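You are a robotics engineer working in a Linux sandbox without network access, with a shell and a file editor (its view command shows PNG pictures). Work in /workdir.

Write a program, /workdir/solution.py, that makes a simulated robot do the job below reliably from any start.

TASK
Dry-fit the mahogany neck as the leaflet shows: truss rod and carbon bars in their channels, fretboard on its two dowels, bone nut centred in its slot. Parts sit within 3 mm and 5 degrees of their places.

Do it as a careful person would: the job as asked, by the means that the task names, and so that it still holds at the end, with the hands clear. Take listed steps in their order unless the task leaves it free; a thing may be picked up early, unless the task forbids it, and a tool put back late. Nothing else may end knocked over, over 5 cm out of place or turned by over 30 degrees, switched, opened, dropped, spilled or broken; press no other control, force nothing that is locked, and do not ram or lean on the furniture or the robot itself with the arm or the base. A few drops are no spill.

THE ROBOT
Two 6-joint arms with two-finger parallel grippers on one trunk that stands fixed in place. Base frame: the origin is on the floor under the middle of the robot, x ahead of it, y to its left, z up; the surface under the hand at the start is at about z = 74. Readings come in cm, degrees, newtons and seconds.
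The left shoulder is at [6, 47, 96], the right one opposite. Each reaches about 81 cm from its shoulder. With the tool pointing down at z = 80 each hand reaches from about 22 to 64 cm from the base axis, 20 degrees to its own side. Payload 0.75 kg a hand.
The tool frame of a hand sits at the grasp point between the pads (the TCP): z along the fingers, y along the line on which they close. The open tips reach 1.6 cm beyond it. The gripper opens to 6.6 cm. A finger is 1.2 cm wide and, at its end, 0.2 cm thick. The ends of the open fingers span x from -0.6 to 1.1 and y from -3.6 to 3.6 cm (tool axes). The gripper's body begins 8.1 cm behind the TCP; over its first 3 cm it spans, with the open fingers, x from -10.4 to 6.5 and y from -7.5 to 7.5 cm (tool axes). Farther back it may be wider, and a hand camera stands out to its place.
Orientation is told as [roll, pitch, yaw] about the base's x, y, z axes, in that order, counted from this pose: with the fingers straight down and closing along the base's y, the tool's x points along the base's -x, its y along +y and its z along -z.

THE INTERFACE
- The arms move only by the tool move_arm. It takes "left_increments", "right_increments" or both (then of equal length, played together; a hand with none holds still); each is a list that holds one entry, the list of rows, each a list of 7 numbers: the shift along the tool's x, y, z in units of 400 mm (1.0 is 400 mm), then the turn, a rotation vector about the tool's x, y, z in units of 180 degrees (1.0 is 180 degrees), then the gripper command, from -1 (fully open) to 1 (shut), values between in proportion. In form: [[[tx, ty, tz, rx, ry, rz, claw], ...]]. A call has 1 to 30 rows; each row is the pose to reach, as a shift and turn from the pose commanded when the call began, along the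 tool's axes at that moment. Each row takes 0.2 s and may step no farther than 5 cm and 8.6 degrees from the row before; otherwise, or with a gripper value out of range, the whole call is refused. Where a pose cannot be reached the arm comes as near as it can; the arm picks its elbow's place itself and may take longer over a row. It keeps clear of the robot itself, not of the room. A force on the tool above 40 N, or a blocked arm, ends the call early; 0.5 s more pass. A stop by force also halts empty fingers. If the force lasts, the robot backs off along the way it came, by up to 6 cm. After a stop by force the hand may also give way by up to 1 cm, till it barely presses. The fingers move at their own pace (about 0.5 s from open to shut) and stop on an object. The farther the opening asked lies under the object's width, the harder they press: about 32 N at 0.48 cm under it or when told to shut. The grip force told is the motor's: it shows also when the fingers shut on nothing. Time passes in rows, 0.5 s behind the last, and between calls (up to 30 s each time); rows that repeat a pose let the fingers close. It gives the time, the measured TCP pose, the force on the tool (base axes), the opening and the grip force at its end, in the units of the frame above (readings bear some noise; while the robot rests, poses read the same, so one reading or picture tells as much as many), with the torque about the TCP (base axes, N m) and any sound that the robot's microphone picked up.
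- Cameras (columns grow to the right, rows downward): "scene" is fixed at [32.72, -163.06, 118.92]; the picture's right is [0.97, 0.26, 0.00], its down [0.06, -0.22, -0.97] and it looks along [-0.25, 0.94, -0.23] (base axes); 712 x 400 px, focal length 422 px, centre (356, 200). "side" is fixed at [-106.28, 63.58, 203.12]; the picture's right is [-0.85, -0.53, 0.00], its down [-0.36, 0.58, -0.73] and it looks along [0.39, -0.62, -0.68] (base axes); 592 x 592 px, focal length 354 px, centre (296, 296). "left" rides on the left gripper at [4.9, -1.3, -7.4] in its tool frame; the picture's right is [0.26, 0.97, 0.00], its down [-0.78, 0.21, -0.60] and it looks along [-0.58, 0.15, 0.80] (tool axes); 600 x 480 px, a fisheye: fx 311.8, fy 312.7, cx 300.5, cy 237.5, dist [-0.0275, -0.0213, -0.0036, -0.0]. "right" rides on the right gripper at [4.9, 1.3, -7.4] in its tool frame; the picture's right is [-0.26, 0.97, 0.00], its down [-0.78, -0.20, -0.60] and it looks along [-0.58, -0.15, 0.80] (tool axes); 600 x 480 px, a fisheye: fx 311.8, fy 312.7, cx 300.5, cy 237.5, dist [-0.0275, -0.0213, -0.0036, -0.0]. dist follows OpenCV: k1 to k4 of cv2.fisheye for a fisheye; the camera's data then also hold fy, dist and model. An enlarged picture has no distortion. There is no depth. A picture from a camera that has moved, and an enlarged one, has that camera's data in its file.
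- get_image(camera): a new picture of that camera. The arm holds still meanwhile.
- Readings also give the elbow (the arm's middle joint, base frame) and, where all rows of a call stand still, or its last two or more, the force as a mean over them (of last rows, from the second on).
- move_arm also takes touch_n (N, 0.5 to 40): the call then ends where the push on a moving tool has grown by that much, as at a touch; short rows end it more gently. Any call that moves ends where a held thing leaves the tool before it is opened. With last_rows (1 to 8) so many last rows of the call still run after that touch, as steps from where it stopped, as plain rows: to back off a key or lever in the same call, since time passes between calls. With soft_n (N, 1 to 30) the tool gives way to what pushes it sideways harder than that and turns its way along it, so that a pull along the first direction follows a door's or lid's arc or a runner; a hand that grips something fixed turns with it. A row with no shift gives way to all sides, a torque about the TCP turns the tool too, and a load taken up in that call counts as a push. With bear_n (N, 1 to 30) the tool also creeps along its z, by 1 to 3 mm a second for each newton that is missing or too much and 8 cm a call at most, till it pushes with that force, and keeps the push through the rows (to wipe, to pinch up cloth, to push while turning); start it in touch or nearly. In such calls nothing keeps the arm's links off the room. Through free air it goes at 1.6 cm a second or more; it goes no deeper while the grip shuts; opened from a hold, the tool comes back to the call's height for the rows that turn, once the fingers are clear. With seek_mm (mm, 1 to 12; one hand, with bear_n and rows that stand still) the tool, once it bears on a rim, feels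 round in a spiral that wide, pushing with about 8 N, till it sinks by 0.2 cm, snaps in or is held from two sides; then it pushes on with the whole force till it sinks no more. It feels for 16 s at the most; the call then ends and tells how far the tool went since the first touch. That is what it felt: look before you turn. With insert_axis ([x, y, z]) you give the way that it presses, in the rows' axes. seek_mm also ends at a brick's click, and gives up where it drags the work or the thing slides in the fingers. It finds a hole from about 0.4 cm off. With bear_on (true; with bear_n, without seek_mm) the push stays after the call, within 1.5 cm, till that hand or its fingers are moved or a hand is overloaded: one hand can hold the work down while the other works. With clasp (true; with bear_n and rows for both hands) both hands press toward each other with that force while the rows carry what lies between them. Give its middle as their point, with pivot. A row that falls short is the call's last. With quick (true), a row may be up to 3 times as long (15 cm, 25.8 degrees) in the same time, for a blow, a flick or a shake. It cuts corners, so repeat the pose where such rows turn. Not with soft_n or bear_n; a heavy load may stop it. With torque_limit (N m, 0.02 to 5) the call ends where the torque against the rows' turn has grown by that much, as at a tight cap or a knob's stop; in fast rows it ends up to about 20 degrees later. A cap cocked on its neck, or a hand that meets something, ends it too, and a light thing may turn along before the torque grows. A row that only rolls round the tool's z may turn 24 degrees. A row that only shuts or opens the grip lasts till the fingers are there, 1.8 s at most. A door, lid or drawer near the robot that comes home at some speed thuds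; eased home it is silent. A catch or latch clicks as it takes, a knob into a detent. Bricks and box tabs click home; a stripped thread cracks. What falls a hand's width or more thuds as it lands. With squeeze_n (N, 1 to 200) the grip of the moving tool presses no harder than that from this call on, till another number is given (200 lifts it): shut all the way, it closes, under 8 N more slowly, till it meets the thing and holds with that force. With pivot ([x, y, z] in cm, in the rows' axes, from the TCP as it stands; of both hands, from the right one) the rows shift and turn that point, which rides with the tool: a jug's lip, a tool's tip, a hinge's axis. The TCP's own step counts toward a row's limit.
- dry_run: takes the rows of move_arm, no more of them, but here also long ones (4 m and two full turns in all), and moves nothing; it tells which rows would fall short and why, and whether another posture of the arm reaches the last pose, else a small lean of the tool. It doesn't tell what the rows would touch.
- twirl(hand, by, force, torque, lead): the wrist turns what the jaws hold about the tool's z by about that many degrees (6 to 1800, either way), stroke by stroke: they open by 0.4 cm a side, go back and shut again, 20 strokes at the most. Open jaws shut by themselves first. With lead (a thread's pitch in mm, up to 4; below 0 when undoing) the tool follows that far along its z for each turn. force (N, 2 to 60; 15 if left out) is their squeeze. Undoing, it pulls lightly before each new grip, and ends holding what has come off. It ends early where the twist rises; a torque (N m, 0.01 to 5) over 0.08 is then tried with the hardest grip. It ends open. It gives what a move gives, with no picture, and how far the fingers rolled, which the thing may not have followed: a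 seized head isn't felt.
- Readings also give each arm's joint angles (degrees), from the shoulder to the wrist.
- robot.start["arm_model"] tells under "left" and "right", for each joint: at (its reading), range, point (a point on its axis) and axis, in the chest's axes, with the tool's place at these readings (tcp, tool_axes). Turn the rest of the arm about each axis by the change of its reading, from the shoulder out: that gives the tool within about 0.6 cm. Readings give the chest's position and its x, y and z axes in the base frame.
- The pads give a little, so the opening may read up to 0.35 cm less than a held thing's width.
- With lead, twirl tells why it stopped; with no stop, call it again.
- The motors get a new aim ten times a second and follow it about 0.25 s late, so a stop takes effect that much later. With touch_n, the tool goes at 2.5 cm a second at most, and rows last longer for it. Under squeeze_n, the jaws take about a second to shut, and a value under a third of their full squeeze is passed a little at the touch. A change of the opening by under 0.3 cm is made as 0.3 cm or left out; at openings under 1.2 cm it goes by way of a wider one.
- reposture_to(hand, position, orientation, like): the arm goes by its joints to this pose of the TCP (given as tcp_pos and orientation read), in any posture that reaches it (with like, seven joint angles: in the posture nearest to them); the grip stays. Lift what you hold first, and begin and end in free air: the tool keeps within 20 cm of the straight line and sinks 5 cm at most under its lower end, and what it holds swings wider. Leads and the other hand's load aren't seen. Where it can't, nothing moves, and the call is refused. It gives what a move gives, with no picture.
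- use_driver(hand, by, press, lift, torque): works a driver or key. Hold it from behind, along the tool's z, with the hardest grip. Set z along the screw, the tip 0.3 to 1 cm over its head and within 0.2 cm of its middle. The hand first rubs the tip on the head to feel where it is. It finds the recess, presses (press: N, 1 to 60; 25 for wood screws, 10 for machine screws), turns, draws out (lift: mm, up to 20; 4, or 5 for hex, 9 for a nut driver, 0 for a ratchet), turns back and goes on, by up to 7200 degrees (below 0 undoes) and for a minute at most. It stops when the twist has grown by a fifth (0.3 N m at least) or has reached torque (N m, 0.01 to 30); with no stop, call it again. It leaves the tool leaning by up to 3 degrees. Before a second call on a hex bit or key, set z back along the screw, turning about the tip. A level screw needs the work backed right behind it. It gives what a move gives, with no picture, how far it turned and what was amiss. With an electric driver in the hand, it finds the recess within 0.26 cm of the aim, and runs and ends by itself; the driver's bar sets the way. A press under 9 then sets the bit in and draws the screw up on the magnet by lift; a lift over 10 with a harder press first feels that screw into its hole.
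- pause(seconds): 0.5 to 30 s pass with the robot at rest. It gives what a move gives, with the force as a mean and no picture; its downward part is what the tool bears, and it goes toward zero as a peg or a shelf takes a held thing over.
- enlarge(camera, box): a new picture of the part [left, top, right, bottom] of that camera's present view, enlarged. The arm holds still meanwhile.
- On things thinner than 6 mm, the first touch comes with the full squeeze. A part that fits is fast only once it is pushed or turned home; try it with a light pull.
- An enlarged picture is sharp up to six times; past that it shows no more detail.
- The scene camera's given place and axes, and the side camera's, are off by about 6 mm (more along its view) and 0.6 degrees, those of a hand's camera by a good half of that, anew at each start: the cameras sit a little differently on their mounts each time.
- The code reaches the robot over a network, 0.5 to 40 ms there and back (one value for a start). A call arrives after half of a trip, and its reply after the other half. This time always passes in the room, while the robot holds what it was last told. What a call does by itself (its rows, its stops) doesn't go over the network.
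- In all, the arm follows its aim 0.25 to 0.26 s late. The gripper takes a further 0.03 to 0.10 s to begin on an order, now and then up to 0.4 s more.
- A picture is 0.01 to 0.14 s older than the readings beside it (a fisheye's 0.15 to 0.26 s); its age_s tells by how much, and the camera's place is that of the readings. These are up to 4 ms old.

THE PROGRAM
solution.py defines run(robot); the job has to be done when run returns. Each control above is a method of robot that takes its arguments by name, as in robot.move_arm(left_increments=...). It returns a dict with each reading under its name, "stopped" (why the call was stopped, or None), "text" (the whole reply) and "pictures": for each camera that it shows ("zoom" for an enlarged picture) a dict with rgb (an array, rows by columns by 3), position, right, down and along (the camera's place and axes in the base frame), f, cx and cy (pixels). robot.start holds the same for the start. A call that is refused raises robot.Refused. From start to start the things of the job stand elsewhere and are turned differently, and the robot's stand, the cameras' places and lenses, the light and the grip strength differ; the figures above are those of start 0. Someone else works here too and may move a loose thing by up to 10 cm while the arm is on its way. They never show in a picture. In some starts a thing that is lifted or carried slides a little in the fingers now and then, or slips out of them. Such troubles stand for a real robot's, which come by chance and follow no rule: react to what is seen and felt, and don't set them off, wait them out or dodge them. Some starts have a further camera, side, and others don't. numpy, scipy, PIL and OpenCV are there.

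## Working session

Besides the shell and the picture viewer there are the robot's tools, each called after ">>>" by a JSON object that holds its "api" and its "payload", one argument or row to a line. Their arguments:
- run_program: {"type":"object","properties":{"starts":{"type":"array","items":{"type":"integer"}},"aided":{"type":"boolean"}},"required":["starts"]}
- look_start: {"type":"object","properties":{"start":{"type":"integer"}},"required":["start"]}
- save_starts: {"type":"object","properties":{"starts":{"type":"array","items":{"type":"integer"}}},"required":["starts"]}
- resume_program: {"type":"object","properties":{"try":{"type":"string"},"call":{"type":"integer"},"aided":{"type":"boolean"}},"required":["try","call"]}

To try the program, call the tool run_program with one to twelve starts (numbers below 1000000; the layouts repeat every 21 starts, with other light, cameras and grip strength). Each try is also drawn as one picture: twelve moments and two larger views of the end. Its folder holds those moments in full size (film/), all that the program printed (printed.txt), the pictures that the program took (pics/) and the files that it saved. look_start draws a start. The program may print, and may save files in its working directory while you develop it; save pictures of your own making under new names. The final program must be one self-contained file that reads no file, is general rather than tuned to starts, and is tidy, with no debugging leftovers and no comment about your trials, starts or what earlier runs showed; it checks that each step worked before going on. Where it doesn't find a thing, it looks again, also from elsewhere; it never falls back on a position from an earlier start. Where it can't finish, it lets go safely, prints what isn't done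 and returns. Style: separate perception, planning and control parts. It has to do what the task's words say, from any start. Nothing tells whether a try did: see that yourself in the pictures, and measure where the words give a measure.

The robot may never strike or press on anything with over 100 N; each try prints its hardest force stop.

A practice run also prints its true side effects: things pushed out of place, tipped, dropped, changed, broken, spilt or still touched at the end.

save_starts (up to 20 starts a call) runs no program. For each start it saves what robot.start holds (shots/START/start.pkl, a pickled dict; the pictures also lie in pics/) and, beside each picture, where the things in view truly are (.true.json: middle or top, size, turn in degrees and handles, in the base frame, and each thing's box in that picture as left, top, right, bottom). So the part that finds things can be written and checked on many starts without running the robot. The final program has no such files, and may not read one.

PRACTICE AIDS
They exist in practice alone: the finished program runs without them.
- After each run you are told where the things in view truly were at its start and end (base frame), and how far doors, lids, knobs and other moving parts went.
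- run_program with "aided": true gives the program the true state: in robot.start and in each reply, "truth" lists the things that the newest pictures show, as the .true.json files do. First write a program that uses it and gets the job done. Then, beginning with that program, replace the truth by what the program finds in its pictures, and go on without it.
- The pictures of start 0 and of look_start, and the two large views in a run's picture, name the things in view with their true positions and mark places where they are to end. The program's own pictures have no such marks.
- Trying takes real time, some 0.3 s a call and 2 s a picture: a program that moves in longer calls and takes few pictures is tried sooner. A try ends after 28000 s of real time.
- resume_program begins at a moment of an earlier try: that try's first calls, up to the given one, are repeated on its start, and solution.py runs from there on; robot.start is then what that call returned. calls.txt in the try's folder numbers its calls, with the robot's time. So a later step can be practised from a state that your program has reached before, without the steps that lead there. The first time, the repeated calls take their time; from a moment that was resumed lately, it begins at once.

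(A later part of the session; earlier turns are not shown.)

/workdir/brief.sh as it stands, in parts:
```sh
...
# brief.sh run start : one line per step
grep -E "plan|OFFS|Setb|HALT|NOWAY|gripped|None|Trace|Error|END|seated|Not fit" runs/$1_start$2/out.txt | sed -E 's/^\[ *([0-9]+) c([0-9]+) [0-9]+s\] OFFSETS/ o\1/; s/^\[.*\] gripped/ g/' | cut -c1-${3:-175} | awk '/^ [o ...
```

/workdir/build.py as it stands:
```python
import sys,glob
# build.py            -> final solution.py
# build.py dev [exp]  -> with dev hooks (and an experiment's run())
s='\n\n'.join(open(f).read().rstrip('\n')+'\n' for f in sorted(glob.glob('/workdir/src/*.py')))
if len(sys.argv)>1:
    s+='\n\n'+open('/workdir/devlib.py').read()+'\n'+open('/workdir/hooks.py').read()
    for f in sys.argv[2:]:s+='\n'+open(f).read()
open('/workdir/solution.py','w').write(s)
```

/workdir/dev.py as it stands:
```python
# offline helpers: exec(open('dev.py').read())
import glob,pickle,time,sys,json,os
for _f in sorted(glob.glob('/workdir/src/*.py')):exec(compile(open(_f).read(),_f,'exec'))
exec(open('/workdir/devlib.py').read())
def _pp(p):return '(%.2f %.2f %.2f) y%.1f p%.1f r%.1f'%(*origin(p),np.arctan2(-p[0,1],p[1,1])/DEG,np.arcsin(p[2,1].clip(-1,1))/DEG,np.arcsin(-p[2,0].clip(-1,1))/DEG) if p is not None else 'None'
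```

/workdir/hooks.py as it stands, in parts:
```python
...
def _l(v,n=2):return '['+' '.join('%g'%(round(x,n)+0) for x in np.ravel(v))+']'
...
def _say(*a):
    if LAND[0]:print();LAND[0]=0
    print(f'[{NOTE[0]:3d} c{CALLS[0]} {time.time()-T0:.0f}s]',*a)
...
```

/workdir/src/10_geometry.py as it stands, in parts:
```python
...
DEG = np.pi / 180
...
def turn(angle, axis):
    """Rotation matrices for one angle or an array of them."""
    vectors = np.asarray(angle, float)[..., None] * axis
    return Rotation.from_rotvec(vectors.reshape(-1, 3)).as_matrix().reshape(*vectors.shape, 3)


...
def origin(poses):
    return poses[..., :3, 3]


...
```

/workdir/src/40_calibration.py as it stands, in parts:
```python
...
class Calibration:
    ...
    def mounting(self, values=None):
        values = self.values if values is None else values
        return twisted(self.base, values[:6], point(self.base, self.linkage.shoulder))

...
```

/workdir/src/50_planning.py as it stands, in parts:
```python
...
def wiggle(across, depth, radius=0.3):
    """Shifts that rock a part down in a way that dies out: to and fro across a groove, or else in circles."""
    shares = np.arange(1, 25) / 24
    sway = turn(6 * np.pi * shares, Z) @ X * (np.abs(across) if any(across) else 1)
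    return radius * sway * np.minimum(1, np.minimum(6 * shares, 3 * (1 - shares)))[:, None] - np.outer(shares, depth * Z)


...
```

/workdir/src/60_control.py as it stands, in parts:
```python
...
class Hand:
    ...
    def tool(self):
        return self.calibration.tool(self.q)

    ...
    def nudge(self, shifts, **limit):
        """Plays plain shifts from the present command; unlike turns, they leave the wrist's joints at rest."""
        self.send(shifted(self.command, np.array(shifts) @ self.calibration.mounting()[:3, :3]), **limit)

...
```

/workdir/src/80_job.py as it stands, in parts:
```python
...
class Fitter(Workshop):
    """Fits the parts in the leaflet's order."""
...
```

>>> {"api": "run_program", "payload": {
  "starts": [13,3,10],
  "aided": true
}}

```text
start 13: the program ran to its end; ended at 1553 s after 1078 calls; force stops 0; side effects: none; picture: runs/027_start13/film.png
truly, at the start (base frame, cm): blue truss rod middle [33.5, -13.0, 75.8], turned -90.0 degrees; carbon bar middle [25.1, -13.0, 75.7], turned -90.0 degrees; carbon bar middle [29.3, -13.0, 75.7], turned -90.0 degrees; dotted fretboard middle [54.7, -10.6, 75.7], turned -90.0 degrees; black dowel middle [34.4, 10.6, 74.9], turned -82.0 degrees; black dowel middle [36.1, -6.3, 74.9], turned 133.0 degrees; bone top nut middle [50.1, -4.8, 74.6], turned 116.0 degrees; dowel block middle [29.5, 19.0, 75.0], turned -90.0 degrees; mahogany neck middle [43.0, -5.4, 76.0], turned -90.0 degrees; rod rest middle [29.3, -13.0, 74.8], turned -90.0 degrees; gold speed knob middle [33.5, -47.3, 76.5], turned 90.0 degrees; thumbwheel post middle [39.3, -47.5, 76.5], turned 90.0 degrees; gold speed knob middle [27.7, -47.3, 76.5], turned 90.0 degrees; tailpiece stud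 middle [44.5, -47.5, 76.3], turned 90.0 degrees; fretboard rest middle [54.7, -10.6, 74.7], turned -90.0 degrees; cream switch tip middle [33.5, -52.5, 77.0], turned 90.0 degrees
truly, at the end (base frame, cm): blue truss rod middle [43.0, -15.9, 76.6], turned -90.0 degrees; carbon bar middle [41.8, -14.0, 76.7], turned -90.0 degrees; carbon bar middle [44.2, -14.0, 76.7], turned -90.0 degrees; dotted fretboard middle [54.7, -10.6, 75.7], turned -90.0 degrees; black dowel middle [44.3, 7.6, 77.3], turned 16.0 degrees; bone top nut middle [50.1, -4.8, 74.6], turned 116.0 degrees; gold speed knob middle [27.7, -47.3, 76.5], turned 90.0 degrees; gold speed knob middle [33.5, -47.3, 76.5], turned 90.0 degrees; gold speed knob middle [27.7, -52.5, 76.5], turned 90.0 degrees; brown pickup box right lid wing middle [28.2, 50.7, 74.1], turned to 0.0 degrees (shut 90.0, open 0.0); cream switch tip middle [33.5, -52.5, 77.0], turned 90.0 degrees; thumbwheel post middle [39.3, -47.5, 76.5], turned 90.0 degrees; brown pickup box lid flap middle [39.5, 41.2, 74.1], turned to 0.0 degrees (shut 90.0, open 0.0); gold speed knob middle [27.7, -57.7, 76.5], turned 90.0 degrees; knurled switch nut middle [33.5, -57.7, 76.7], turned 90.0 degrees; brown pickup box lid middle [39.5, 51.1, 74.1], turned to 0.0 degrees (shut 90.0, open 0.0)
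truly, parts that move: brown pickup box right lid wing turns from 90 (shut) to 0 (open) degrees: 0 at the start, 0 to 0 on the way, 0 at the end; brown pickup box lid flap turns from 90 (shut) to 0 (open) degrees: 0 at the start, 0 to 0 on the way, 0 at the end; brown pickup box lid turns from 90 (shut) to 0 (open) degrees: 0 at the start, 0 to 0 on the way, 0 at the end; brown pickup box right back ear turns from 90 (shut) to 0 (open) degrees: 0 at the start, 0 to 0 on the way, 0 at the end; brown pickup box back wall turns from 90 (shut) to 0 (open) degrees: -0 at the start, -0 to -0 on the way, -0 at the end; brown pickup box left lid wing turns from 90 (shut) to 0 (open) degrees: 0 at the start, 0 to 0 on the way, 0 at the end

start 3: the program ran to its end; ended at 2987 s after 1935 calls; force stops 0; side effects: none; picture: runs/027_start3/film.png
truly, at the start (base frame, cm): blue truss rod middle [37.6, -26.8, 75.8], turned -83.0 degrees; carbon bar middle [29.3, -27.8, 75.7], turned -83.0 degrees; carbon bar middle [33.5, -27.3, 75.7], turned -83.0 degrees; dotted fretboard middle [60.4, -31.2, 75.7], turned -87.0 degrees; black dowel middle [53.9, -1.7, 74.9], turned -90.0 degrees; black dowel middle [41.4, 2.2, 74.9], turned 89.0 degrees; bone top nut middle [29.3, 12.9, 74.6], turned 49.0 degrees; dowel block middle [34.5, 4.0, 75.0], turned -90.0 degrees; rod rest middle [33.5, -27.3, 74.8], turned -83.0 degrees; mahogany neck middle [48.0, -20.4, 76.0], turned -90.0 degrees; brown pickup box lid flap middle [44.5, 26.2, 74.1], turned to 0.0 degrees (shut 90.0, open 0.0); fretboard rest middle [60.4, -31.2, 74.7], turned -87.0 degrees; gold speed knob middle [38.5, -62.3, 76.5], turned 90.0 degrees; gold speed knob middle [32.7, -62.3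, 76.5], turned 90.0 degrees; thumbwheel post middle [44.3, -62.5, 76.5], turned 90.0 degrees; brown pickup box right lid wing middle [33.3, 35.7, 74.1], turned to 0.0 degrees (shut 90.0, open 0.0)
truly, at the end (base frame, cm): blue truss rod middle [48.0, -31.0, 76.6], turned -90.0 degrees; carbon bar middle [49.2, -29.1, 76.7], turned -90.0 degrees; carbon bar middle [46.8, -29.2, 76.7], turned -90.0 degrees; dotted fretboard middle [48.0, -29.2, 77.4], turned -90.0 degrees; black dowel middle [49.2, -7.4, 76.8], turned -135.0 degrees; bone top nut middle [48.0, -5.2, 77.4], turned 0.0 degrees; brown pickup box right lid wing middle [33.3, 35.7, 74.1], turned to 0.0 degrees (shut 90.0, open 0.0); brown pickup box right back ear middle [32.2, 46.4, 74.1], turned to 0.0 degrees (shut 90.0, open 0.0); rod rest middle [33.5, -27.3, 74.8], turned -84.0 degrees; brown pickup box right side middle [32.2, 57.2, 74.1], turned to 0.0 degrees (shut 90.0, open 0.0); brown pickup box lid middle [44.5, 36.0, 74.1], turned to 0.0 degrees (shut 90.0, open 0.0); brown pickup box back wall middle [44.5, 46.3, 74.1], turned to -0.0 degrees (shut 90.0, open 0.0); gold speed knob middle [32.7, -62.3, 76.5], turned 90.0 degrees; brown pickup box lid flap middle [44.5, 26.2, 74.1], turned to 0.0 degrees (shut 90.0, open 0.0); gold speed knob middle [38.5, -62.3, 76.5], turned 90.0 degrees; brown pickup box middle [44.5, 57.2, 74.1], turned -180.0 degrees
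truly, parts that move: brown pickup box lid flap turns from 90 (shut) to 0 (open) degrees: 0 at the start, 0 to 0 on the way, 0 at the end; brown pickup box right lid wing turns from 90 (shut) to 0 (open) degrees: 0 at the start, 0 to 0 on the way, 0 at the end; brown pickup box right back ear turns from 90 (shut) to 0 (open) degrees: 0 at the start, 0 to 0 on the way, 0 at the end; brown pickup box right side turns from 90 (shut) to 0 (open) degrees: 0 at the start, 0 to 0 on the way, 0 at the end; brown pickup box lid turns from 90 (shut) to 0 (open) degrees: 0 at the start, 0 to 0 on the way, 0 at the end; brown pickup box back wall turns from 90 (shut) to 0 (open) degrees: -0 at the start, -0 to -0 on the way, -0 at the end; brown pickup box left lid wing turns from 90 (shut) to 0 (open) degrees: 0 at the start, 0 to 0 on the way, 0 at the end; brown pickup box left back ear turns from 90 (shut) to 0 (open) degrees: 0 at the start, 0 to 0 on the way, 0 at the end

start 10: the program ran to its end; ended at 727 s after 515 calls; force stops 0; side effects: none; picture: runs/027_start10/film.png
truly, at the start (base frame, cm): blue truss rod middle [37.0, -22.4, 75.8], turned -94.0 degrees; carbon bar middle [28.6, -21.8, 75.7], turned -94.0 degrees; carbon bar middle [32.8, -22.1, 75.7], turned -94.0 degrees; dotted fretboard middle [60.1, -20.1, 75.7], turned -91.0 degrees; black dowel middle [36.0, 16.4, 74.9], turned 151.0 degrees; black dowel middle [41.8, -7.9, 74.9], turned -42.0 degrees; bone top nut middle [28.6, 5.3, 74.6], turned 103.0 degrees; dowel block middle [34.5, 9.0, 75.0], turned -90.0 degrees; rod rest middle [32.8, -22.1, 74.8], turned -94.0 degrees; mahogany neck middle [48.0, -15.4, 76.0], turned -90.0 degrees; brown pickup box lid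 flap middle [44.5, 31.2, 74.1], turned to 0.0 degrees (shut 90.0, open 0.0); brown pickup box right lid wing middle [33.2, 40.7, 74.1], turned to 0.0 degrees (shut 90.0, open 0.0); fretboard rest middle [60.1, -20.1, 74.7], turned -91.0 degrees; brown pickup box lid middle [44.5, 41.1, 74.1], turned to 0.0 degrees (shut 90.0, open 0.0)
truly, at the end (base frame, cm): blue truss rod middle [47.9, -25.8, 76.6], turned -90.0 degrees; carbon bar middle [28.6, -21.8, 75.7], turned -94.0 degrees; carbon bar middle [32.8, -22.1, 75.7], turned -94.0 degrees; dotted fretboard middle [60.1, -20.1, 75.7], turned -91.0 degrees; black dowel middle [36.0, 16.4, 74.9], turned 151.0 degrees; black dowel middle [41.8, -7.9, 74.9], turned -42.0 degrees; bone top nut middle [28.6, 5.3, 74.6], turned 103.0 degrees; brown pickup box right lid wing middle [33.2, 40.7, 74.1], turned to 0.0 degrees (shut 90.0, open 0.0); brown pickup box right back ear middle [32.2, 51.4, 74.1], turned to 0.0 degrees (shut 90.0, open 0.0); gold speed knob middle [32.7, -57.3, 76.5], turned 90.0 degrees; gold speed knob middle [38.5, -57.3, 76.5], turned 90.0 degrees; brown pickup box lid middle [44.5, 41.1, 74.1], turned to 0.0 degrees (shut 90.0, open 0.0); rod rest middle [32.8, -22.1, 74.8], turned -94.0 degrees; brown pickup box lid flap middle [44.5, 31.2, 74.1], turned to 0.0 degrees (shut 90.0, open 0.0); gold speed knob middle [32.7, -62.5, 76.5], turned 90.0 degrees; brown pickup box back wall middle [44.5, 51.4, 74.1], turned to -0.0 degrees (shut 90.0, open 0.0)
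truly, parts that move: brown pickup box lid flap turns from 90 (shut) to 0 (open) degrees: 0 at the start, 0 to 0 on the way, 0 at the end; brown pickup box right lid wing turns from 90 (shut) to 0 (open) degrees: 0 at the start, 0 to 0 on the way, 0 at the end; brown pickup box lid turns from 90 (shut) to 0 (open) degrees: 0 at the start, 0 to 0 on the way, 0 at the end; brown pickup box right back ear turns from 90 (shut) to 0 (open) degrees: 0 at the start, 0 to 0 on the way, 0 at the end; brown pickup box back wall turns from 90 (shut) to 0 (open) degrees: -0 at the start, -0 to -0 on the way, -0 at the end; brown pickup box right side turns from 90 (shut) to 0 (open) degrees: 0 at the start, 0 to 0 on the way, 0 at the end; brown pickup box left lid wing turns from 90 (shut) to 0 (open) degrees: 0 at the start, 0 to 0 on the way, 0 at the end
```

```bash
cd /workdir; for s in 3 13 10; do echo "== $s"; grep -E "plan|OFFS|Setb|HALT|NOWAY|gripped|None|Trace|Error|END|seated|Not fit|felt|pressed" runs/027_start$s/out.txt | sed -E 's/^\[ *([0-9]+) c([0-9]+) [0-9]+s\] OFFSETS/ o\1/; s/^\[.*\] gripped/ g/; s/^\[.*\] (felt|pressed)/ o\1/' | cut -c1-150 | awk '/^ [og]/{printf "%s",$0;next}{printf "\n%s\n",$0}' | grep -v '^$'; done
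```

```text
== 3
[ 46 c137 161s] plan truss rod right cost 0.3 tip [0 0 -0.02] z [0 0 -1] y [-1 0 0] q [31 26 113 3 42 -63] [20 35 94 3 52 -68] to (0.00 -10.50 2.65) y
 g 0.55 24N o65 [0.04 -0.26 0.43] [0.11 -0.24 1.44] o70 [0.15 0.18 0.02] [0.12 0.19 0.78] o75 [0.24 0.14 -0.06] [-0.07 0.15 0.09] opressed [0.13 0.09 -0.06] o82 [0.01 0.24 0.06] [0.01 0.24 0.02] opressed [0.04 0.1 0.02] o89 [0.02 0.13 -0.01] [0.04 0.13 0.08]
[ 90 c274 297s] plan carbon bar right cost 0.5 tip [0 0 -0.04] z [0 0 -1] y [-1 0 0] q [35 22 123 3 36 -60] [23 34 95 3 52 -65] to (-1.15 -8.56 2.80) 
 g 0.39 24N o109 [0.07 -0.19 0] [-0.01 -0.17 1.25] o114 [0.13 0.29 -0.01] [0.03 0.31 1.21] o119 [0.1 0.27 0] [0.09 0.29 1.18] o129 [0.07 -0.03 0.33] [0.09 -0.03 0.85] o134 [0.07 -0.02 0.29] [0.08 -0.02 0.92] o139 [0.05 -0.03 -0.09] [0 -0.02 0.65] opressed [0.03 0.03 -0.59] o146 [0.05 0.11 -0.04] [0.05 0.11 0.01]
[147 c452 514s] plan carbon bar right cost 0.6 tip [0 0 -0.04] z [0 0 -1] y [-1 0 0] q [38 18 130 3 32 -56] [22 38 89 3 54 -66] to (1.15 -8.56 2.80) y
 g 0.39 24N o170 [0.03 -0.14 0.14] [-0.03 -0.12 1.21] o175 [0.11 -0.04 0.02] [0.08 -0.02 1.18] o180 [0.07 -0.04 -0.13] [-0.04 -0.03 0.83] opressed [-0.08 0.05 -0.74] o187 [-0.01 0.24 0.03] [0 0.24 0.08] opressed [0.01 0 -0.06] o194 [0 -0.02 0.1] [0.01 -0.02 -0.02]
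[195 c614 730s] plan dowel right cost 0.6 tip [0 0.17 0.33] z [0 0.17 -0.98] y [1 0 0] q [55 60 48 -3 65 -139] [-7 37 89 9 63 31] to (1.25 -29.21 2.80
 g 0.47 24N ofelt [-0.12 0.08 0.42] ofelt [-0.1 0.06 0.22] o216 [-0.02 0 -0.05] [0.01 0.03 -0.05]
[217 c685 832s] plan dowel right cost 1.2 tip [0 -0.22 0.43] z [0 -0.5 -0.87] y [1 0 0] q [41 59 55 7 38 -6] [49 47 74 -31 44 73] to (1.25 13.15 2.80)
 g 0.47 25N ofelt [0.01 0.02 0.38] ofelt [0.04 0.04 0.21] ofelt [0.05 0.05 0.2] o239 [0.05 0.04 -0.01] [0.04 0.04 -0.01]
[240 c756 926s] plan fretboard right cost 0.4 tip [0 0 -0.2] z [0 0 -1] y [1 0 0] q [15 59 49 3 74 104] [22 35 93 3 53 114] to (0.00 -8.54 3.40) y-0.0
 g 4.99 24N o259 [-0.13 0.15 0.05] [-0.22 0.15 0.52] [-0.18 0.15 0.24] o264 [-0.06 0.18 0.07] [-0.04 0.18 0.16] [-0.05 0.18 0.05] o269 [-0.04 0.22 0.03] [-0.06 0.22 0.03] [-0.05 0.22 0.05] opressed [0.1 -0.01 0.01] o276 [-0.03 0.13 0.04] [-0.02 0.13 0.02] [-0.03 0.13 0.06]
[277 c880 1080s] plan nut right cost 1.5 tip [0 -0.44 0.45] z [0 -0.5 -0.87] y [1 0 0] q [72 56 60 -19 39 38] [51 49 70 -30 47 74] to (0.00 15.28 3.40
 g 0.39 23N o296 [0.28 0.01 -0.04] [0.28 0.03 0.01] [0.3 0.05 -0.02] o301 [0.39 -0.01 -0.05] [0.4 0.02 0.03] [0.42 0.03 -0.01] o306 [0.54 -0.01 -0.03] [0.54 0.03 0.05] [0.56 0.04 0.01] o316 [0.3 0.51 0.3] [0.3 0.42 0.35] [0.32 0.44 0.33] o326 [0.22 0.36 0.3] [0.22 0.33 0.33] [0.23 0.3 0.31] o336 [0.2 0.03 -0.01] [0.2 0.04 0.04] [0.21 -0.01 0.01] o341 [0.26 0.02 -0.01] [0.26 0.05 0.03] [0.27 0.03 0.01] o346 [0.34 0.01 -0.01] [0.34 0.04 0.04] [0.36 0.03 0.01] o356 [0.21 0.53 0.32] [0.21 0.49 0.34] [0.22 0.43 0.33] o366 [0.2 0.39 0.33] [0.2 0.38 0.34] [0.21 0.35 0.33] o376 [0.16 0.03 -0.02] [0.16 0.04 0.02] [0.18 0.01 0] o381 [0.37 0.03 -0.01] [0.37 0.03 0.03] [0.38 0.03 0.01] o386 [0.48 0.04 -0.01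] [0.48 0.05 0.04] [0.49 0.06 0.01]
Setback: the nut does not go in.
[414 c1371 1958s] plan nut right cost 1.5 tip [0 -0.44 0.45] z [0 -0.5 -0.87] y [1 0 0] q [71 56 60 -19 39 38] [51 49 70 -30 47 73] to (0.00 15.28 3.4
 g 0.39 24N o433 [0.25 0.29 0.28] [0.25 0.27 0.33] [0.26 0.29 0.31] o443 [0.14 0.32 0.33] [0.14 0.26 0.35] [0.15 0.25 0.34] o453 [0.16 0.36 0.32] [0.16 0.33 0.35] [0.17 0.31 0.34] o463 [0.22 0.02 0.01] [0.22 0.03 0.02] [0.22 0.01 0.01] o468 [0.32 0.02 -0.01] [0.32 0.03 0.04] [0.33 0.02 0.01] o473 [0.46 0.01 -0.04] [0.46 0.03 0.02] [0.47 0.02 -0.01] o483 [0.14 0.33 0.33] [0.14 0.28 0.35] [0.15 0.24 0.34] o493 [0.24 0.4 0.3] [0.24 0.38 0.34] [0.25 0.37 0.32] o503 [0.2 0.03 -0.04] [0.2 0.02 0.03] [0.22 0.02 -0.01] o508 [0.34 0.04 -0.06] [0.34 0.03 0.01] [0.36 0.03 -0.03] o513 [0.48 0 -0.04] [0.48 0.02 0.02] [0.49 0.01 -0.01]
Setback: the nut does not go in.
[545 c1839 2737s] plan nut right cost 1.6 tip [0 -0.44 0.45] z [0 -0.5 -0.87] y [1 0 0] q [71 57 59 -19 39 39] [51 49 70 -30 47 73] to (0.00 15.28 3.4
 g 0.39 24N o564 [0.09 0.04 -0.01] [0.09 0.03 0.02] [0.1 0.04 0.01] o569 [0.19 0.02 0.01] [0.19 0.02 0.03] [0.19 0.03 0.02] o574 [0.05 0 -0.02] [0.05 0 -0.02] [0.05 0 -0.02]
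All parts are seated.
[574 c1935 2892s] END
== 13
[ 46 c136 161s] plan truss rod right cost 0.3 tip [0 0 -0.02] z [0 0 -1] y [-1 0 0] q [51 34 98 -2 50 -37] [41 40 84 -2 57 -47] to (0.00 -10.50 2.65) 
 g 0.53 24N o65 [0.01 -0.52 0.42] [-0.13 -0.51 1.56] o70 [0 0.04 -0.05] [-0.07 0.06 1.07] o75 [0 -0.05 0.02] [-0.03 -0.05 0.04]
[ 76 c242 274s] plan carbon bar right cost 0.5 tip [0 0 -0.04] z [0 0 -1] y [-1 0 0] q [61 29 110 -2 43 -27] [43 41 82 -2 58 -45] to (-1.15 -8.56 2.80
 g 0.40 24N o95 [-0.03 -0.38 0.09] [-0.03 -0.36 1.26] o100 [-0.04 -0.04 0.03] [0.07 -0.03 0.74] o105 [-0.02 0.05 0.01] [-0.01 0.05 0.07]
[106 c342 381s] plan carbon bar right cost 0.5 tip [0 0 -0.04] z [0 0 -1] y [-1 0 0] q [56 31 104 -2 46 -32] [42 44 77 -2 61 -46] to (1.15 -8.56 2.80)
 g 0.40 24N o125 [0.06 -0.27 -0.02] [-0.14 -0.25 1.2] o130 [0.11 0.07 -0.1] [-0.05 0.09 1.02] o135 [0.03 0.04 -0.02] [0 0.04 0.05]
[136 c447 514s] plan dowel right cost 0.2 tip [0 0 0.3] z [0 0 -1] y [1 0 0] q [54 45 78 -3 58 -120] [18 28 106 -2 47 20] to (1.25 -29.21 2.80) y90.0
 g 0.47 24N ofelt [-0.03 0.06 0.59] ofelt [-0.04 0.07 0.18] ofelt [-0.03 0.07 0.04] o158 [-0.02 0.04 -0.02] [-0.03 0.06 -0.02]
[159 c511 613s] plan dowel left cost 0.2 tip [0 0 0.3] z [0 0 -1] y [1 0 0] q [-51 38 93 -3 48 -19] [-45 49 66 -3 63 -116] to (1.25 13.15 2.80) y160.0
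 g 0.47 24N ofelt [0.04 -0.03 0.89] ofelt [0.08 -0.02 0.71] ofelt [0.14 -0.07 0.68] o181 [0.04 -0.02 0.66] [0.04 -0.01 0.66] opressed [0.09 -0.09 -0.09] o188 [-0.03 0.04 0.57] [0.18 -0.17 0.55] opressed [-0.01 -0.03 -0.01] o195 [-0.08 0.13 0.6] [0.19 -0.2 0.55] opressed [0.09 0.07 0.01] o202 [-0.08 0.11 0.58] [0.19 -0.19 0.53] opressed [0.14 -0.08 -0.07] o209 [-0.03 0.07 0.57] [0.17 -0.2 0.54]
Setback: the dowel is not seated.
 o244 [0 0.04 0.53] [0.17 -0.16 0.51] opressed [0.01 0 0.04] o251 [-0.07 0.07 0.5] [0.17 -0.15 0.47] opressed [0.04 0.04 0.05] o258 [-0.09 0.09 0.5] [0.16 -0.16 0.47] opressed [0.02 -0.05 0.05] o265 [-0.09 0.11 0.55] [0.18 -0.18 0.5] opressed [0.05 -0.01 -0.01] o272 [-0.07 0.13 0.52] [0.18 -0.18 0.48]
Setback: the dowel is not seated.
 o307 [-0.04 0.04 0.51] [0.18 -0.16 0.48] opressed [0.09 -0.03 0.05] o314 [-0.08 0.1 0.52] [0.18 -0.18 0.48] opressed [0.06 0 0.01] o321 [-0.08 0.11 0.52] [0.18 -0.19 0.48] opressed [0.01 0 0.02] o328 [-0.08 0.1 0.52] [0.18 -0.18 0.47] opressed [0.03 0.04 0.01] o335 [-0.08 0.09 0.51] [0.18 -0.18 0.47]
Setback: the dowel is not seated.
Not fitted: dowel, fretboard, nut.
[335 c1078 1300s] END
== 10
[ 46 c138 165s] plan truss rod right cost 0.3 tip [0 0 -0.02] z [0 0 -1] y [-1 0 0] q [38 28 109 2 43 -45] [26 38 88 2 54 -61] to (0.00 -10.50 2.65) y
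 g 0.53 33N o65 [-0.06 -0.27 0.6] [-0.32 -0.25 1.62] o70 [-0.04 0.23 0.32] [-0.06 0.23 0.75]
Setback: the truss rod is not where it should be.
Setback: the truss rod is not where it should be.
[160 c512 589s] found dowel None
[161 c512 590s] plan truss rod NONE
Setback: the truss rod is out of reach.
Not fitted: truss rod, carbon bar, dowel, fretboard, nut.
[161 c515 594s] END
```

```bash
cd /workdir; grep -E "measure dowel" runs/027_start13/out.txt | sed -E 's/ c[0-9]+ [0-9]+s//' | cut -c1-170 | sed -n '5,13p'; echo; grep -E "measure" runs/027_start3/out.txt | sed -E 's/ c[0-9]+ [0-9]+s//; s/ d \[.*\] w/ w/' | awk 'NR%3==0' | cut -c1-150 | head -24; echo; grep -E "measure|found truss|cand truss" runs/027_start10/out.txt | sed -E 's/ c[0-9]+ [0-9]+s//' | cut -c1-170 | tail -14
```

```text
[163] measure dowel sup 0.75/164 x 0.83/72 (-8.64 16.03 0.93) y56.3 p0.1 r0.3 d [-0.01 -0.02 0.07][-0.4 -0.1 -0.3] w 3.41 T[-8.6 16 0.9] y8 t0
[168] measure dowel sup 0.87/71 x 0.90/39 (1.00 13.35 5.05) y160.0 p-0.6 r-1.2 d [-0.02 0.01 0.02][0.4 0 0] w 0.47 T[1 13.3 5] y112 t0
[172] measure dowel sup 0.88/69 x 0.94/36 (1.15 13.24 4.67) y160.0 p0.7 r1.3 d [-0.02 -0.01 0.02][0 0 0] w 0.47 T[1.1 13.2 4.6] y112 t2
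[180] measure dowel sup 0.87/120 x 1.00/36 (1.29 13.13 3.46) y159.1 p0.3 r0.1 d [0.04 -0.02 0.66][-0.3 0 -0.9] w 1.58 T[1.3 13.1 3.5] y112 t1
[187] measure dowel sup 0.87/108 x 0.97/36 (1.33 13.09 3.36) y159.1 p-4.0 r-8.8 d [0.08 -0.06 0.56][6.9 6.8 -0.6] w 2.01 T[1.3 13.1 3.4] y112 t10
[194] measure dowel sup 0.88/106 x 0.94/36 (1.31 13.11 3.37) y161.0 p-7.3 r-11.6 d [0.06 -0.04 0.57][10.8 8.6 1.7] w 2.01 T[1.3 13.1 3.3] y111 t10
[201] measure dowel sup 0.85/106 x 0.86/36 (1.30 13.11 3.35) y162.8 p-7.0 r-10.9 d [0.05 -0.04 0.55][10.1 8.2 3.5] w 2.01 T[1.3 13.1 3.3] y111 t10
[208] measure dowel sup 0.78/93 x 0.89/36 (1.32 13.09 3.35) y162.8 p-6.4 r-8.8 d [0.07 -0.06 0.55][8.9 6.3 3.3] w 2.01 T[1.3 13.1 3.3] y111 t10
[243] measure dowel sup 0.91/91 x 1.00/38 (1.34 13.09 3.32) y149.7 p-2.7 r-8.1 d [0.09 -0.06 0.52][6.4 5.7 -0.1] w 6.54 T[1.3 13.1 3.3] y111 t10

[ 59] measure truss rod sup 0.96/311 x 0.89/18 (0.00 -10.64 4.79) y-0.2 p-2.7 r-0.6 w 0.55 T[0 -10.8 4.6] y0 t2
[ 74] measure truss rod sup 0.86/43 x 0.33/6 (0.07 -10.35 2.67) y-0.4 p-0.2 r-0.6 w 1.64 T[0 -10.4 2.6] y0 t0
[ 94] measure carbon bar sup 0.99/989 x 0.00/0 (-14.57 -6.89 1.69) y6.5 p0.1 r-0.1 w 3.31 T[-14.5 -6.9 1.7] y7 t0
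[108] measure carbon bar sup 0.95/305 x 0.92/12 (-1.13 -8.74 3.42) y-0.1 p-2.0 r-0.5 w 0.39 T[-1.2 -8.8 3.4] y0 t2
[123] measure carbon bar sup 0.85/390 x 0.81/32 (-1.07 -9.02 4.25) y0.2 p-1.8 r-1.7 w 0.39 T[-1.2 -9.1 4.2] y0 t2
[138] measure carbon bar sup 0.83/228 x 0.00/8 (-1.14 -8.58 3.08) y-0.1 p-1.2 r-1.9 w 1.48 T[-1.2 -8.5 2.7] y0 t0
[156] measure carbon bar sup 0.88/400 x 0.52/33 (0.75 -8.38 5.38) y0.6 p-1.4 r1.4 w 0.39 T[0.8 -8.8 5.2] y-1 t3
[169] measure carbon bar sup 0.95/358 x 1.00/18 (1.14 -8.69 3.48) y-0.1 p-1.7 r-1.4 w 0.39 T[1 -8.8 3.4] y0 t6
[186] measure carbon bar sup 0.97/265 x 1.00/10 (1.14 -8.32 2.86) y0.0 p-0.1 r-1.4 w 1.99 T[1.2 -8.6 2.7] y0 t0
[204] measure dowel sup 0.75/71 x 0.75/40 (1.12 -28.77 5.44) y49.5 p1.4 r-1.1 w 0.47 T[1.2 -28.8 5.4] y-60 t2
[221] measure dowel sup 0.97/172 x 0.90/62 (5.92 18.73 0.88) y137.2 p0.7 r-0.2 w 1.60 T[5.9 18.7 0.9] y0 t0
[238] measure dowel sup 0.94/66 x 1.00/36 (1.30 13.19 2.79) y90.8 p-0.2 r0.2 w 1.60 T[1.3 13.2 2.8] y-46 t0
[253] measure fretboard sup 0.91/1657 x 0.87/1022 (-0.09 -8.37 4.59) y-0.0 p-1.0 r-1.0 w 4.99 T[-0.1 -8.4 4.6] y0 t2
[268] measure fretboard sup 0.88/2568 x 0.84/1559 (-0.05 -8.32 3.44) y-0.0 p-0.0 r0.3 w 6.08 T[-0.1 -8.4 3.4] y0 t0
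[286] measure nut sup 0.68/216 x 0.65/92 (0.11 15.10 4.99) y89.7 p0.4 r0.2 w 0.39 T[0.1 15.1 4.9] y90 t1
[300] measure nut sup 0.84/199 x 0.83/96 (0.41 15.29 3.39) y89.5 p1.1 r1.1 w 0.39 T[0.3 15.3 3.4] y90 t0
[315] measure nut sup 0.90/310 x 0.83/113 (0.31 15.73 3.73) y91.2 p0.6 r-1.1 w 0.39 T[0.3 15.7 3.7] y91 t2
[330] measure nut sup 0.82/293 x 0.71/113 (-0.03 15.41 4.17) y90.5 p-1.6 r-1.9 w 0.39 T[-0.1 15.4 4.2] y91 t3
[345] measure nut sup 0.85/200 x 0.82/96 (0.35 15.30 3.41) y89.6 p0.7 r0.2 w 0.39 T[0.3 15.3 3.4] y90 t0
[360] measure nut sup 0.82/304 x 0.69/114 (-0.10 15.34 4.18) y90.5 p-1.4 r-1.5 w 0.39 T[-0.1 15.4 4.2] y91 t3
[375] measure nut sup 0.87/203 x 0.83/93 (0.17 15.30 3.40) y89.8 p0.5 r-1.2 w 0.39 T[0.1 15.3 3.4] y90 t1
[390] measure nut sup 0.74/309 x 0.85/113 (-18.68 33.50 2.55) y139.5 p-1.1 r0.9 w 0.39 T[-18.8 33.4 2.5] y140 t2
[427] measure nut sup 0.88/217 x 0.87/90 (-0.09 15.20 4.03) y90.2 p0.3 r1.3 w 0.39 T[-0.1 15.2 4] y90 t0
[442] measure nut sup 0.89/283 x 0.82/112 (0.15 15.54 3.74) y90.7 p0.4 r-2.1 w 0.39 T[0.1 15.6 3.7] y91 t3

[ 25]   cand truss rod 1.97 q0.95/796 (-11.05 -7.01 1.89) y-4.2 p0.1 r-0.1
[ 26] found truss rod (-11.05 -7.01 1.89) y-4.2 p0.1 r-0.1
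[ 50] measure truss rod sup 1.00/966 x 0.50/2 (-11.05 -6.92 1.85) y-4.3 p0.0 r-0.2 d [0 0.1 -0.03][0 -0.1 0] w 3.41 T[-11 -7 1.8] y-4 t0
[ 55] measure truss rod sup 0.96/283 x 0.91/22 (-0.53 -10.84 5.52) y0.2 p-2.6 r0.9 d [0 -0.02 0.01][0.4 -0.1 0.2] w 0.53 T[-0.5 -11 5.6] y0 t3
[ 59] measure truss rod sup 0.99/279 x 0.91/22 (-0.38 -10.62 4.45) y0.1 p-2.3 r-0.5 d [-0.01 0.01 0.03][0 0 -0.1] w 0.53 T[-0.4 -10.8 4.4] y0 t2
[ 64] measure truss rod sup 0.97/328 x 0.82/22 (-0.21 -10.75 3.80) y-0.4 p-1.5 r-1.9 d [-0.01 -0.05 -0.03][0.9 -1.3 -0.3] w 0.53 T[-0.2 -10.8 3.8] y-1 t2
[ 69] measure truss rod sup 0.98/231 x 0.90/21 (-0.06 -10.27 3.20) y-0.0 p-0.6 r-1.4 d [0 0 0.04][1.1 0.5 0.3] w 0.53 T[-0.1 -10.4 3.2] y0 t1
[ 74] measure truss rod sup 0.00/0 x 0.00/0 (0.00 -10.50 2.65) y-0.0 p0.0 r-0.0 d [0 0 0][0 0 0] w 1.63 T[-0.1 -10.4 2.6] y0 t0
[ 95]   cand truss rod 1.48 q0.99/344 (-0.02 -10.40 2.75) y-0.0 p-0.0 r0.1
[ 96] found truss rod (-0.02 -10.40 2.75) y-0.0 p-0.0 r0.1
[119] measure truss rod sup 0.00/0 x 0.00/0 (0.00 -10.50 2.65) y-0.0 p0.0 r-0.0 d [0 0 0][0 0 0] w 6.60 T[-0.1 -10.4 2.6] y0 t0
[140]   cand truss rod 1.39 q0.99/376 (-0.02 -10.42 2.73) y0.0 p0.0 r0.0
[141] found truss rod (-0.02 -10.42 2.73) y0.0 p0.0 r0.0
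```

```bash
cd /workdir; grep -c NECK runs/027_start*/out.txt; grep NECK runs/027_start3/out.txt | sed -E 's/ c[0-9]+ [0-9]+s//; s/ sup.* w / /' | awk 'NR%4==1' | head; python3 - <<'EOF'
import json,glob
t=json.load(open(glob.glob('/workdir/shots/3/pics/*scene*.true.json')[0]))
t=t['things'] if isinstance(t,dict) else t
for e in t:
    if any(k in e['name'] for k in('neck','jig','dowel','nut','fretboard')):print({k:v for k,v in e.items() if k!='box'})
EOF
```

```text
runs/027_start10/out.txt:0
runs/027_start13/out.txt:0
runs/027_start3/out.txt:0
{'name': 'dotted fretboard', 'centre': [60.4, -31.2, 75.7], 'size': [47.0, 5.8, 0.6], 'yaw': -87.0, 'tilt': 0, 'foot_top_z': [75.4, 76.0]}
{'name': 'black dowel', 'centre': [53.9, -1.7, 74.9], 'size': [0.6, 0.6, 1.8], 'yaw': -90.0, 'tilt': 0, 'foot_top_z': [74.0, 75.8]}
{'name': 'black dowel', 'centre': [41.4, 2.2, 74.9], 'size': [0.6, 0.6, 1.8], 'yaw': 89.0, 'tilt': 0, 'foot_top_z': [74.0, 75.8]}
{'name': 'bone top nut', 'centre': [29.3, 12.9, 74.6], 'size': [4.3, 0.5, 1.2], 'yaw': 49.0, 'tilt': 0, 'foot_top_z': [74.0, 75.2]}
{'name': 'dowel block', 'centre': [34.5, 4.0, 75.0], 'size': [9.0, 9.0, 2.0], 'yaw': -90.0, 'tilt': 0, 'foot_top_z': [74.0, 76.0]}
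{'name': 'mahogany neck', 'centre': [48.0, -20.4, 76.0], 'size': [64.1, 7.4, 2.2], 'yaw': -90.0, 'tilt': 0, 'foot_top_z': [74.9, 77.1]}
{'name': 'fretboard rest', 'centre': [60.4, -31.2, 74.7], 'size': [29.6, 6.8, 1.4], 'yaw': -87.0, 'tilt': 0, 'foot_top_z': [74.0, 75.4]}
```

```bash
cd /workdir; cat exp/dow2.py | head -30; cat show.py | head -40
```

```text
exec(open('/workdir/dev.py').read())
ims=[]
for a in sys.argv[1:]:
    run,n=a.split(':');V,p,k,S=load_dbg(run,int(n))
    for v in V:
        if len(v.fingers)<5:v.fingers=v.fingers+[s.at(inverse(v.place)) for s in v.screens[:4]]
    f=fit_shape(V,k.shape,pose(origin(p),levelled(p)),spread(.15,1.2),narrowing(.4));p=f.place
    for v in V:
        if v.picture.get('model')=='fisheye':continue
        c=v.pixels(origin(p));h=1.6*v.focal/norm(v.eye-origin(p));s=200/h
        M=np.array([[s,0,200-s*c[0]],[0,s,200-s*c[1]]])
        im=cv2.warpAffine((255*(canvas(v)/255.)**.6).astype(np.uint8),M,(400,400),flags=cv2.INTER_CUBIC)
        m=match_edges(v,k.shape,p,.06)
        if len(m.points):
            ok=m.found&(abs(m.misses(p))<3*np.hypot(.4*m.pixel,.012))
            for u,o in zip(v.pixels(carry(p,m.points)),ok):dot_at(im,(u-c)*s+200,(0,255,0) if o else(255,0,255),2)
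        for fg in v.fingers:
            for u in v.pixels(fg.at(v.place).wires(.1)):dot_at(im,(u-c)*s+200,(0,255,255),.6)
        ims.append(label(im,'%s q%.2f'%(n,f.quality)))
sheet(ims,6,330)
# show.py run n [n...] [size=..] [cols=..] [neck]
exec(open('/workdir/dev.py').read())
A=sys.argv[2:];kw=dict(a.split('=') for a in A if '=' in a);ims=[]
for n in [int(a) for a in A if a.isdigit()]:
    V,p,k,S=load_dbg(sys.argv[1],n)
    for i,v in enumerate(V):
        if 'only' in kw and str(i) not in kw['only'].split(','):continue
        if 'zoom' in A and v.picture.get('model')=='fisheye':continue
        ims.append(label(canvas(v) if 'raw' in A else draw(v,NECK,np.eye(4)) if 'neck' in A else draw(v,k.shape,p),f'{n}.{i}'))
sheet(ims,int(kw.get('cols',4)),int(kw.get('size',400)))
```

```bash
cd /workdir; cat > exp/probe.py <<'EOF'
_fg=Fitter.free_goals
Fitter.free_goals=lambda s,k:_fg(s,k) if k is DOWEL_KIND else []
Fitter.PATIENCE=1
_fe=feeling
def feeling(across,attempt):return 0*Z,np.outer(np.arange(1,5)*.1,-Z)
_wi=Fitter.wiggle_in
def _probe(self,hand,goal):
    part=hand.held
    off=lambda:origin(hand.tool@part.hold)-origin(goal)
    _say('start',_l(off()))
    if off()[2]>1.05:
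        hand.nudge(wiggle((0,0,0),.1))
        _say('start',_l(off()))
        if off()[2]>1.05:return False
    c0=hand.command.copy();M=hand.calibration.mounting()[:3,:3]
    for a in (None,0,180,90,270,45,225,135,315,None):
        d=0*Z if a is None else turn(a*DEG,Z)@X*.45
        # come up to a depth of 0.2
        for _ in range(5):
            if off()[2]>.92:break
            hand.nudge(np.outer((.5,1),Z*min(.5,1.05-off()[2])))
        aim=hand.command.copy();dd=(origin(c0)-origin(aim))@M.T*(1,1,0)
        hand.nudge([dd,dd+d/2,dd+d]);out=[_l(off())]
        for k in range(8):
            z=off()[2];hand.nudge(np.outer((.33,.67,1),-.3*Z));out.append('%.2f'%off()[2])
            if off()[2]<.15 or (k>4 and z-off()[2]<.04):break
        _say('probe',a,*out,_l(off()))
    return _wi(self,hand,goal)
Fitter.wiggle_in=_probe
EOF
python3 build.py dev exp/probe.py
```

```text
(no output)
```

>>> {"api": "run_program", "payload": {
  "starts": [13,10],
  "aided": true
}}

```text
start 13: the program ran to its end; ended at 720 s after 547 calls; force stops 0; side effects: none; picture: runs/028_start13/film.png
truly, at the start (base frame, cm): blue truss rod middle [33.5, -13.0, 75.8], turned -90.0 degrees; carbon bar middle [25.1, -13.0, 75.7], turned -90.0 degrees; carbon bar middle [29.3, -13.0, 75.7], turned -90.0 degrees; dotted fretboard middle [54.7, -10.6, 75.7], turned -90.0 degrees; black dowel middle [34.4, 10.6, 74.9], turned -82.0 degrees; black dowel middle [36.1, -6.3, 74.9], turned 133.0 degrees; bone top nut middle [50.1, -4.8, 74.6], turned 116.0 degrees; dowel block middle [29.5, 19.0, 75.0], turned -90.0 degrees; mahogany neck middle [43.0, -5.4, 76.0], turned -90.0 degrees; rod rest middle [29.3, -13.0, 74.8], turned -90.0 degrees; gold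 speed knob middle [33.5, -47.3, 76.5], turned 90.0 degrees; thumbwheel post middle [39.3, -47.5, 76.5], turned 90.0 degrees; gold speed knob middle [27.7, -47.3, 76.5], turned 90.0 degrees; tailpiece stud middle [44.5, -47.5, 76.3], turned 90.0 degrees; fretboard rest middle [54.7, -10.6, 74.7], turned -90.0 degrees; cream switch tip middle [33.5, -52.5, 77.0], turned 90.0 degrees
truly, at the end (base frame, cm): blue truss rod middle [33.5, -13.0, 75.8], turned -90.0 degrees; carbon bar middle [25.1, -13.0, 75.7], turned -90.0 degrees; carbon bar middle [29.3, -13.0, 75.7], turned -90.0 degrees; dotted fretboard middle [54.7, -10.6, 75.7], turned -90.0 degrees; black dowel middle [44.3, 7.7, 77.0], turned -93.0 degrees; black dowel middle [44.8, -34.5, 77.4], turned -66.0 degrees; bone top nut middle [50.1, -4.8, 74.6], turned 116.0 degrees; gold speed knob middle [27.7, -47.3, 76.5], turned 90.0 degrees; gold speed knob middle [33.5, -47.3, 76.5], turned 90.0 degrees; gold speed knob middle [27.7, -52.5, 76.5], turned 90.0 degrees; cream switch tip middle [33.5, -52.5, 77.0], turned 90.0 degrees; brown pickup box right lid wing middle [28.2, 50.7, 74.1], turned to 0.0 degrees (shut 90.0, open 0.0); thumbwheel post middle [39.3, -47.5, 76.5], turned 90.0 degrees; brown pickup box lid flap middle [39.5, 41.2, 74.1], turned to 0.0 degrees (shut 90.0, open 0.0); gold speed knob middle [27.7, -57.7, 76.5], turned 90.0 degrees; thumbwheel post middle [39.3, -52.5, 76.5], turned 90.0 degrees
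truly, parts that move: brown pickup box right lid wing turns from 90 (shut) to 0 (open) degrees: 0 at the start, 0 to 0 on the way, 0 at the end; brown pickup box lid flap turns from 90 (shut) to 0 (open) degrees: 0 at the start, 0 to 0 on the way, 0 at the end; brown pickup box lid turns from 90 (shut) to 0 (open) degrees: 0 at the start, 0 to 0 on the way, 0 at the end; brown pickup box right back ear turns from 90 (shut) to 0 (open) degrees: 0 at the start, 0 to 0 on the way, 0 at the end; brown pickup box back wall turns from 90 (shut) to 0 (open) degrees: -0 at the start, -0 to -0 on the way, -0 at the end; brown pickup box left lid wing turns from 90 (shut) to 0 (open) degrees: 0 at the start, 0 to 0 on the way, 0 at the end

start 10: the program ran to its end; ended at 984 s after 680 calls; force stops 0; side effects: none; picture: runs/028_start10/film.png
truly, at the start (base frame, cm): blue truss rod middle [37.0, -22.4, 75.8], turned -94.0 degrees; carbon bar middle [28.6, -21.8, 75.7], turned -94.0 degrees; carbon bar middle [32.8, -22.1, 75.7], turned -94.0 degrees; dotted fretboard middle [60.1, -20.1, 75.7], turned -91.0 degrees; black dowel middle [36.0, 16.4, 74.9], turned 151.0 degrees; black dowel middle [41.8, -7.9, 74.9], turned -42.0 degrees; bone top nut middle [28.6, 5.3, 74.6], turned 103.0 degrees; dowel block middle [34.5, 9.0, 75.0], turned -90.0 degrees; rod rest middle [32.8, -22.1, 74.8], turned -94.0 degrees; mahogany neck middle [48.0, -15.4, 76.0], turned -90.0 degrees; brown pickup box lid flap middle [44.5, 31.2, 74.1], turned to 0.0 degrees (shut 90.0, open 0.0); brown pickup box right lid wing middle [33.2, 40.7, 74.1], turned to 0.0 degrees (shut 90.0, open 0.0); fretboard rest middle [60.1, -20.1, 74.7], turned -91.0 degrees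; brown pickup box lid middle [44.5, 41.1, 74.1], turned to 0.0 degrees (shut 90.0, open 0.0)
truly, at the end (base frame, cm): blue truss rod middle [37.0, -22.4, 75.8], turned -94.0 degrees; carbon bar middle [28.6, -21.8, 75.7], turned -94.0 degrees; carbon bar middle [32.8, -22.1, 75.7], turned -94.0 degrees; dotted fretboard middle [60.1, -20.1, 75.7], turned -91.0 degrees; bone top nut middle [28.6, 5.3, 74.6], turned 103.0 degrees; brown pickup box right lid wing middle [33.2, 40.7, 74.1], turned to 0.0 degrees (shut 90.0, open 0.0); brown pickup box right back ear middle [32.2, 51.4, 74.1], turned to 0.0 degrees (shut 90.0, open 0.0); gold speed knob middle [32.7, -57.3, 76.5], turned 90.0 degrees; gold speed knob middle [38.5, -57.3, 76.5], turned 90.0 degrees; rod rest middle [32.8, -22.1, 74.8], turned -94.0 degrees; brown pickup box lid middle [44.5, 41.1, 74.1], turned to 0.0 degrees (shut 90.0, open 0.0); gold speed knob middle [32.7, -62.5, 76.5], turned 90.0 degrees; brown pickup box lid flap middle [44.5, 31.2, 74.1], turned to 0.0 degrees (shut 90.0, open 0.0); brown pickup box back wall middle [44.5, 51.4, 74.1], turned to -0.0 degrees (shut 90.0, open 0.0); cream switch tip middle [38.5, -62.5, 77.0], turned 90.0 degrees; gold speed knob middle [32.7, -67.7, 76.5], turned 90.0 degrees
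truly, parts that move: brown pickup box lid flap turns from 90 (shut) to 0 (open) degrees: 0 at the start, 0 to 0 on the way, 0 at the end; brown pickup box right lid wing turns from 90 (shut) to 0 (open) degrees: 0 at the start, 0 to 0 on the way, 0 at the end; brown pickup box lid turns from 90 (shut) to 0 (open) degrees: 0 at the start, 0 to 0 on the way, 0 at the end; brown pickup box right back ear turns from 90 (shut) to 0 (open) degrees: 0 at the start, 0 to 0 on the way, 0 at the end; brown pickup box back wall turns from 90 (shut) to 0 (open) degrees: -0 at the start, -0 to -0 on the way, -0 at the end; brown pickup box right side turns from 90 (shut) to 0 (open) degrees: 0 at the start, 0 to 0 on the way, 0 at the end; brown pickup box left lid wing turns from 90 (shut) to 0 (open) degrees: 0 at the start, 0 to 0 on the way, 0 at the end; brown pickup box left back ear turns from 90 (shut) to 0 (open) degrees: 0 at the start, 0 to 0 on the way, 0 at the end
```

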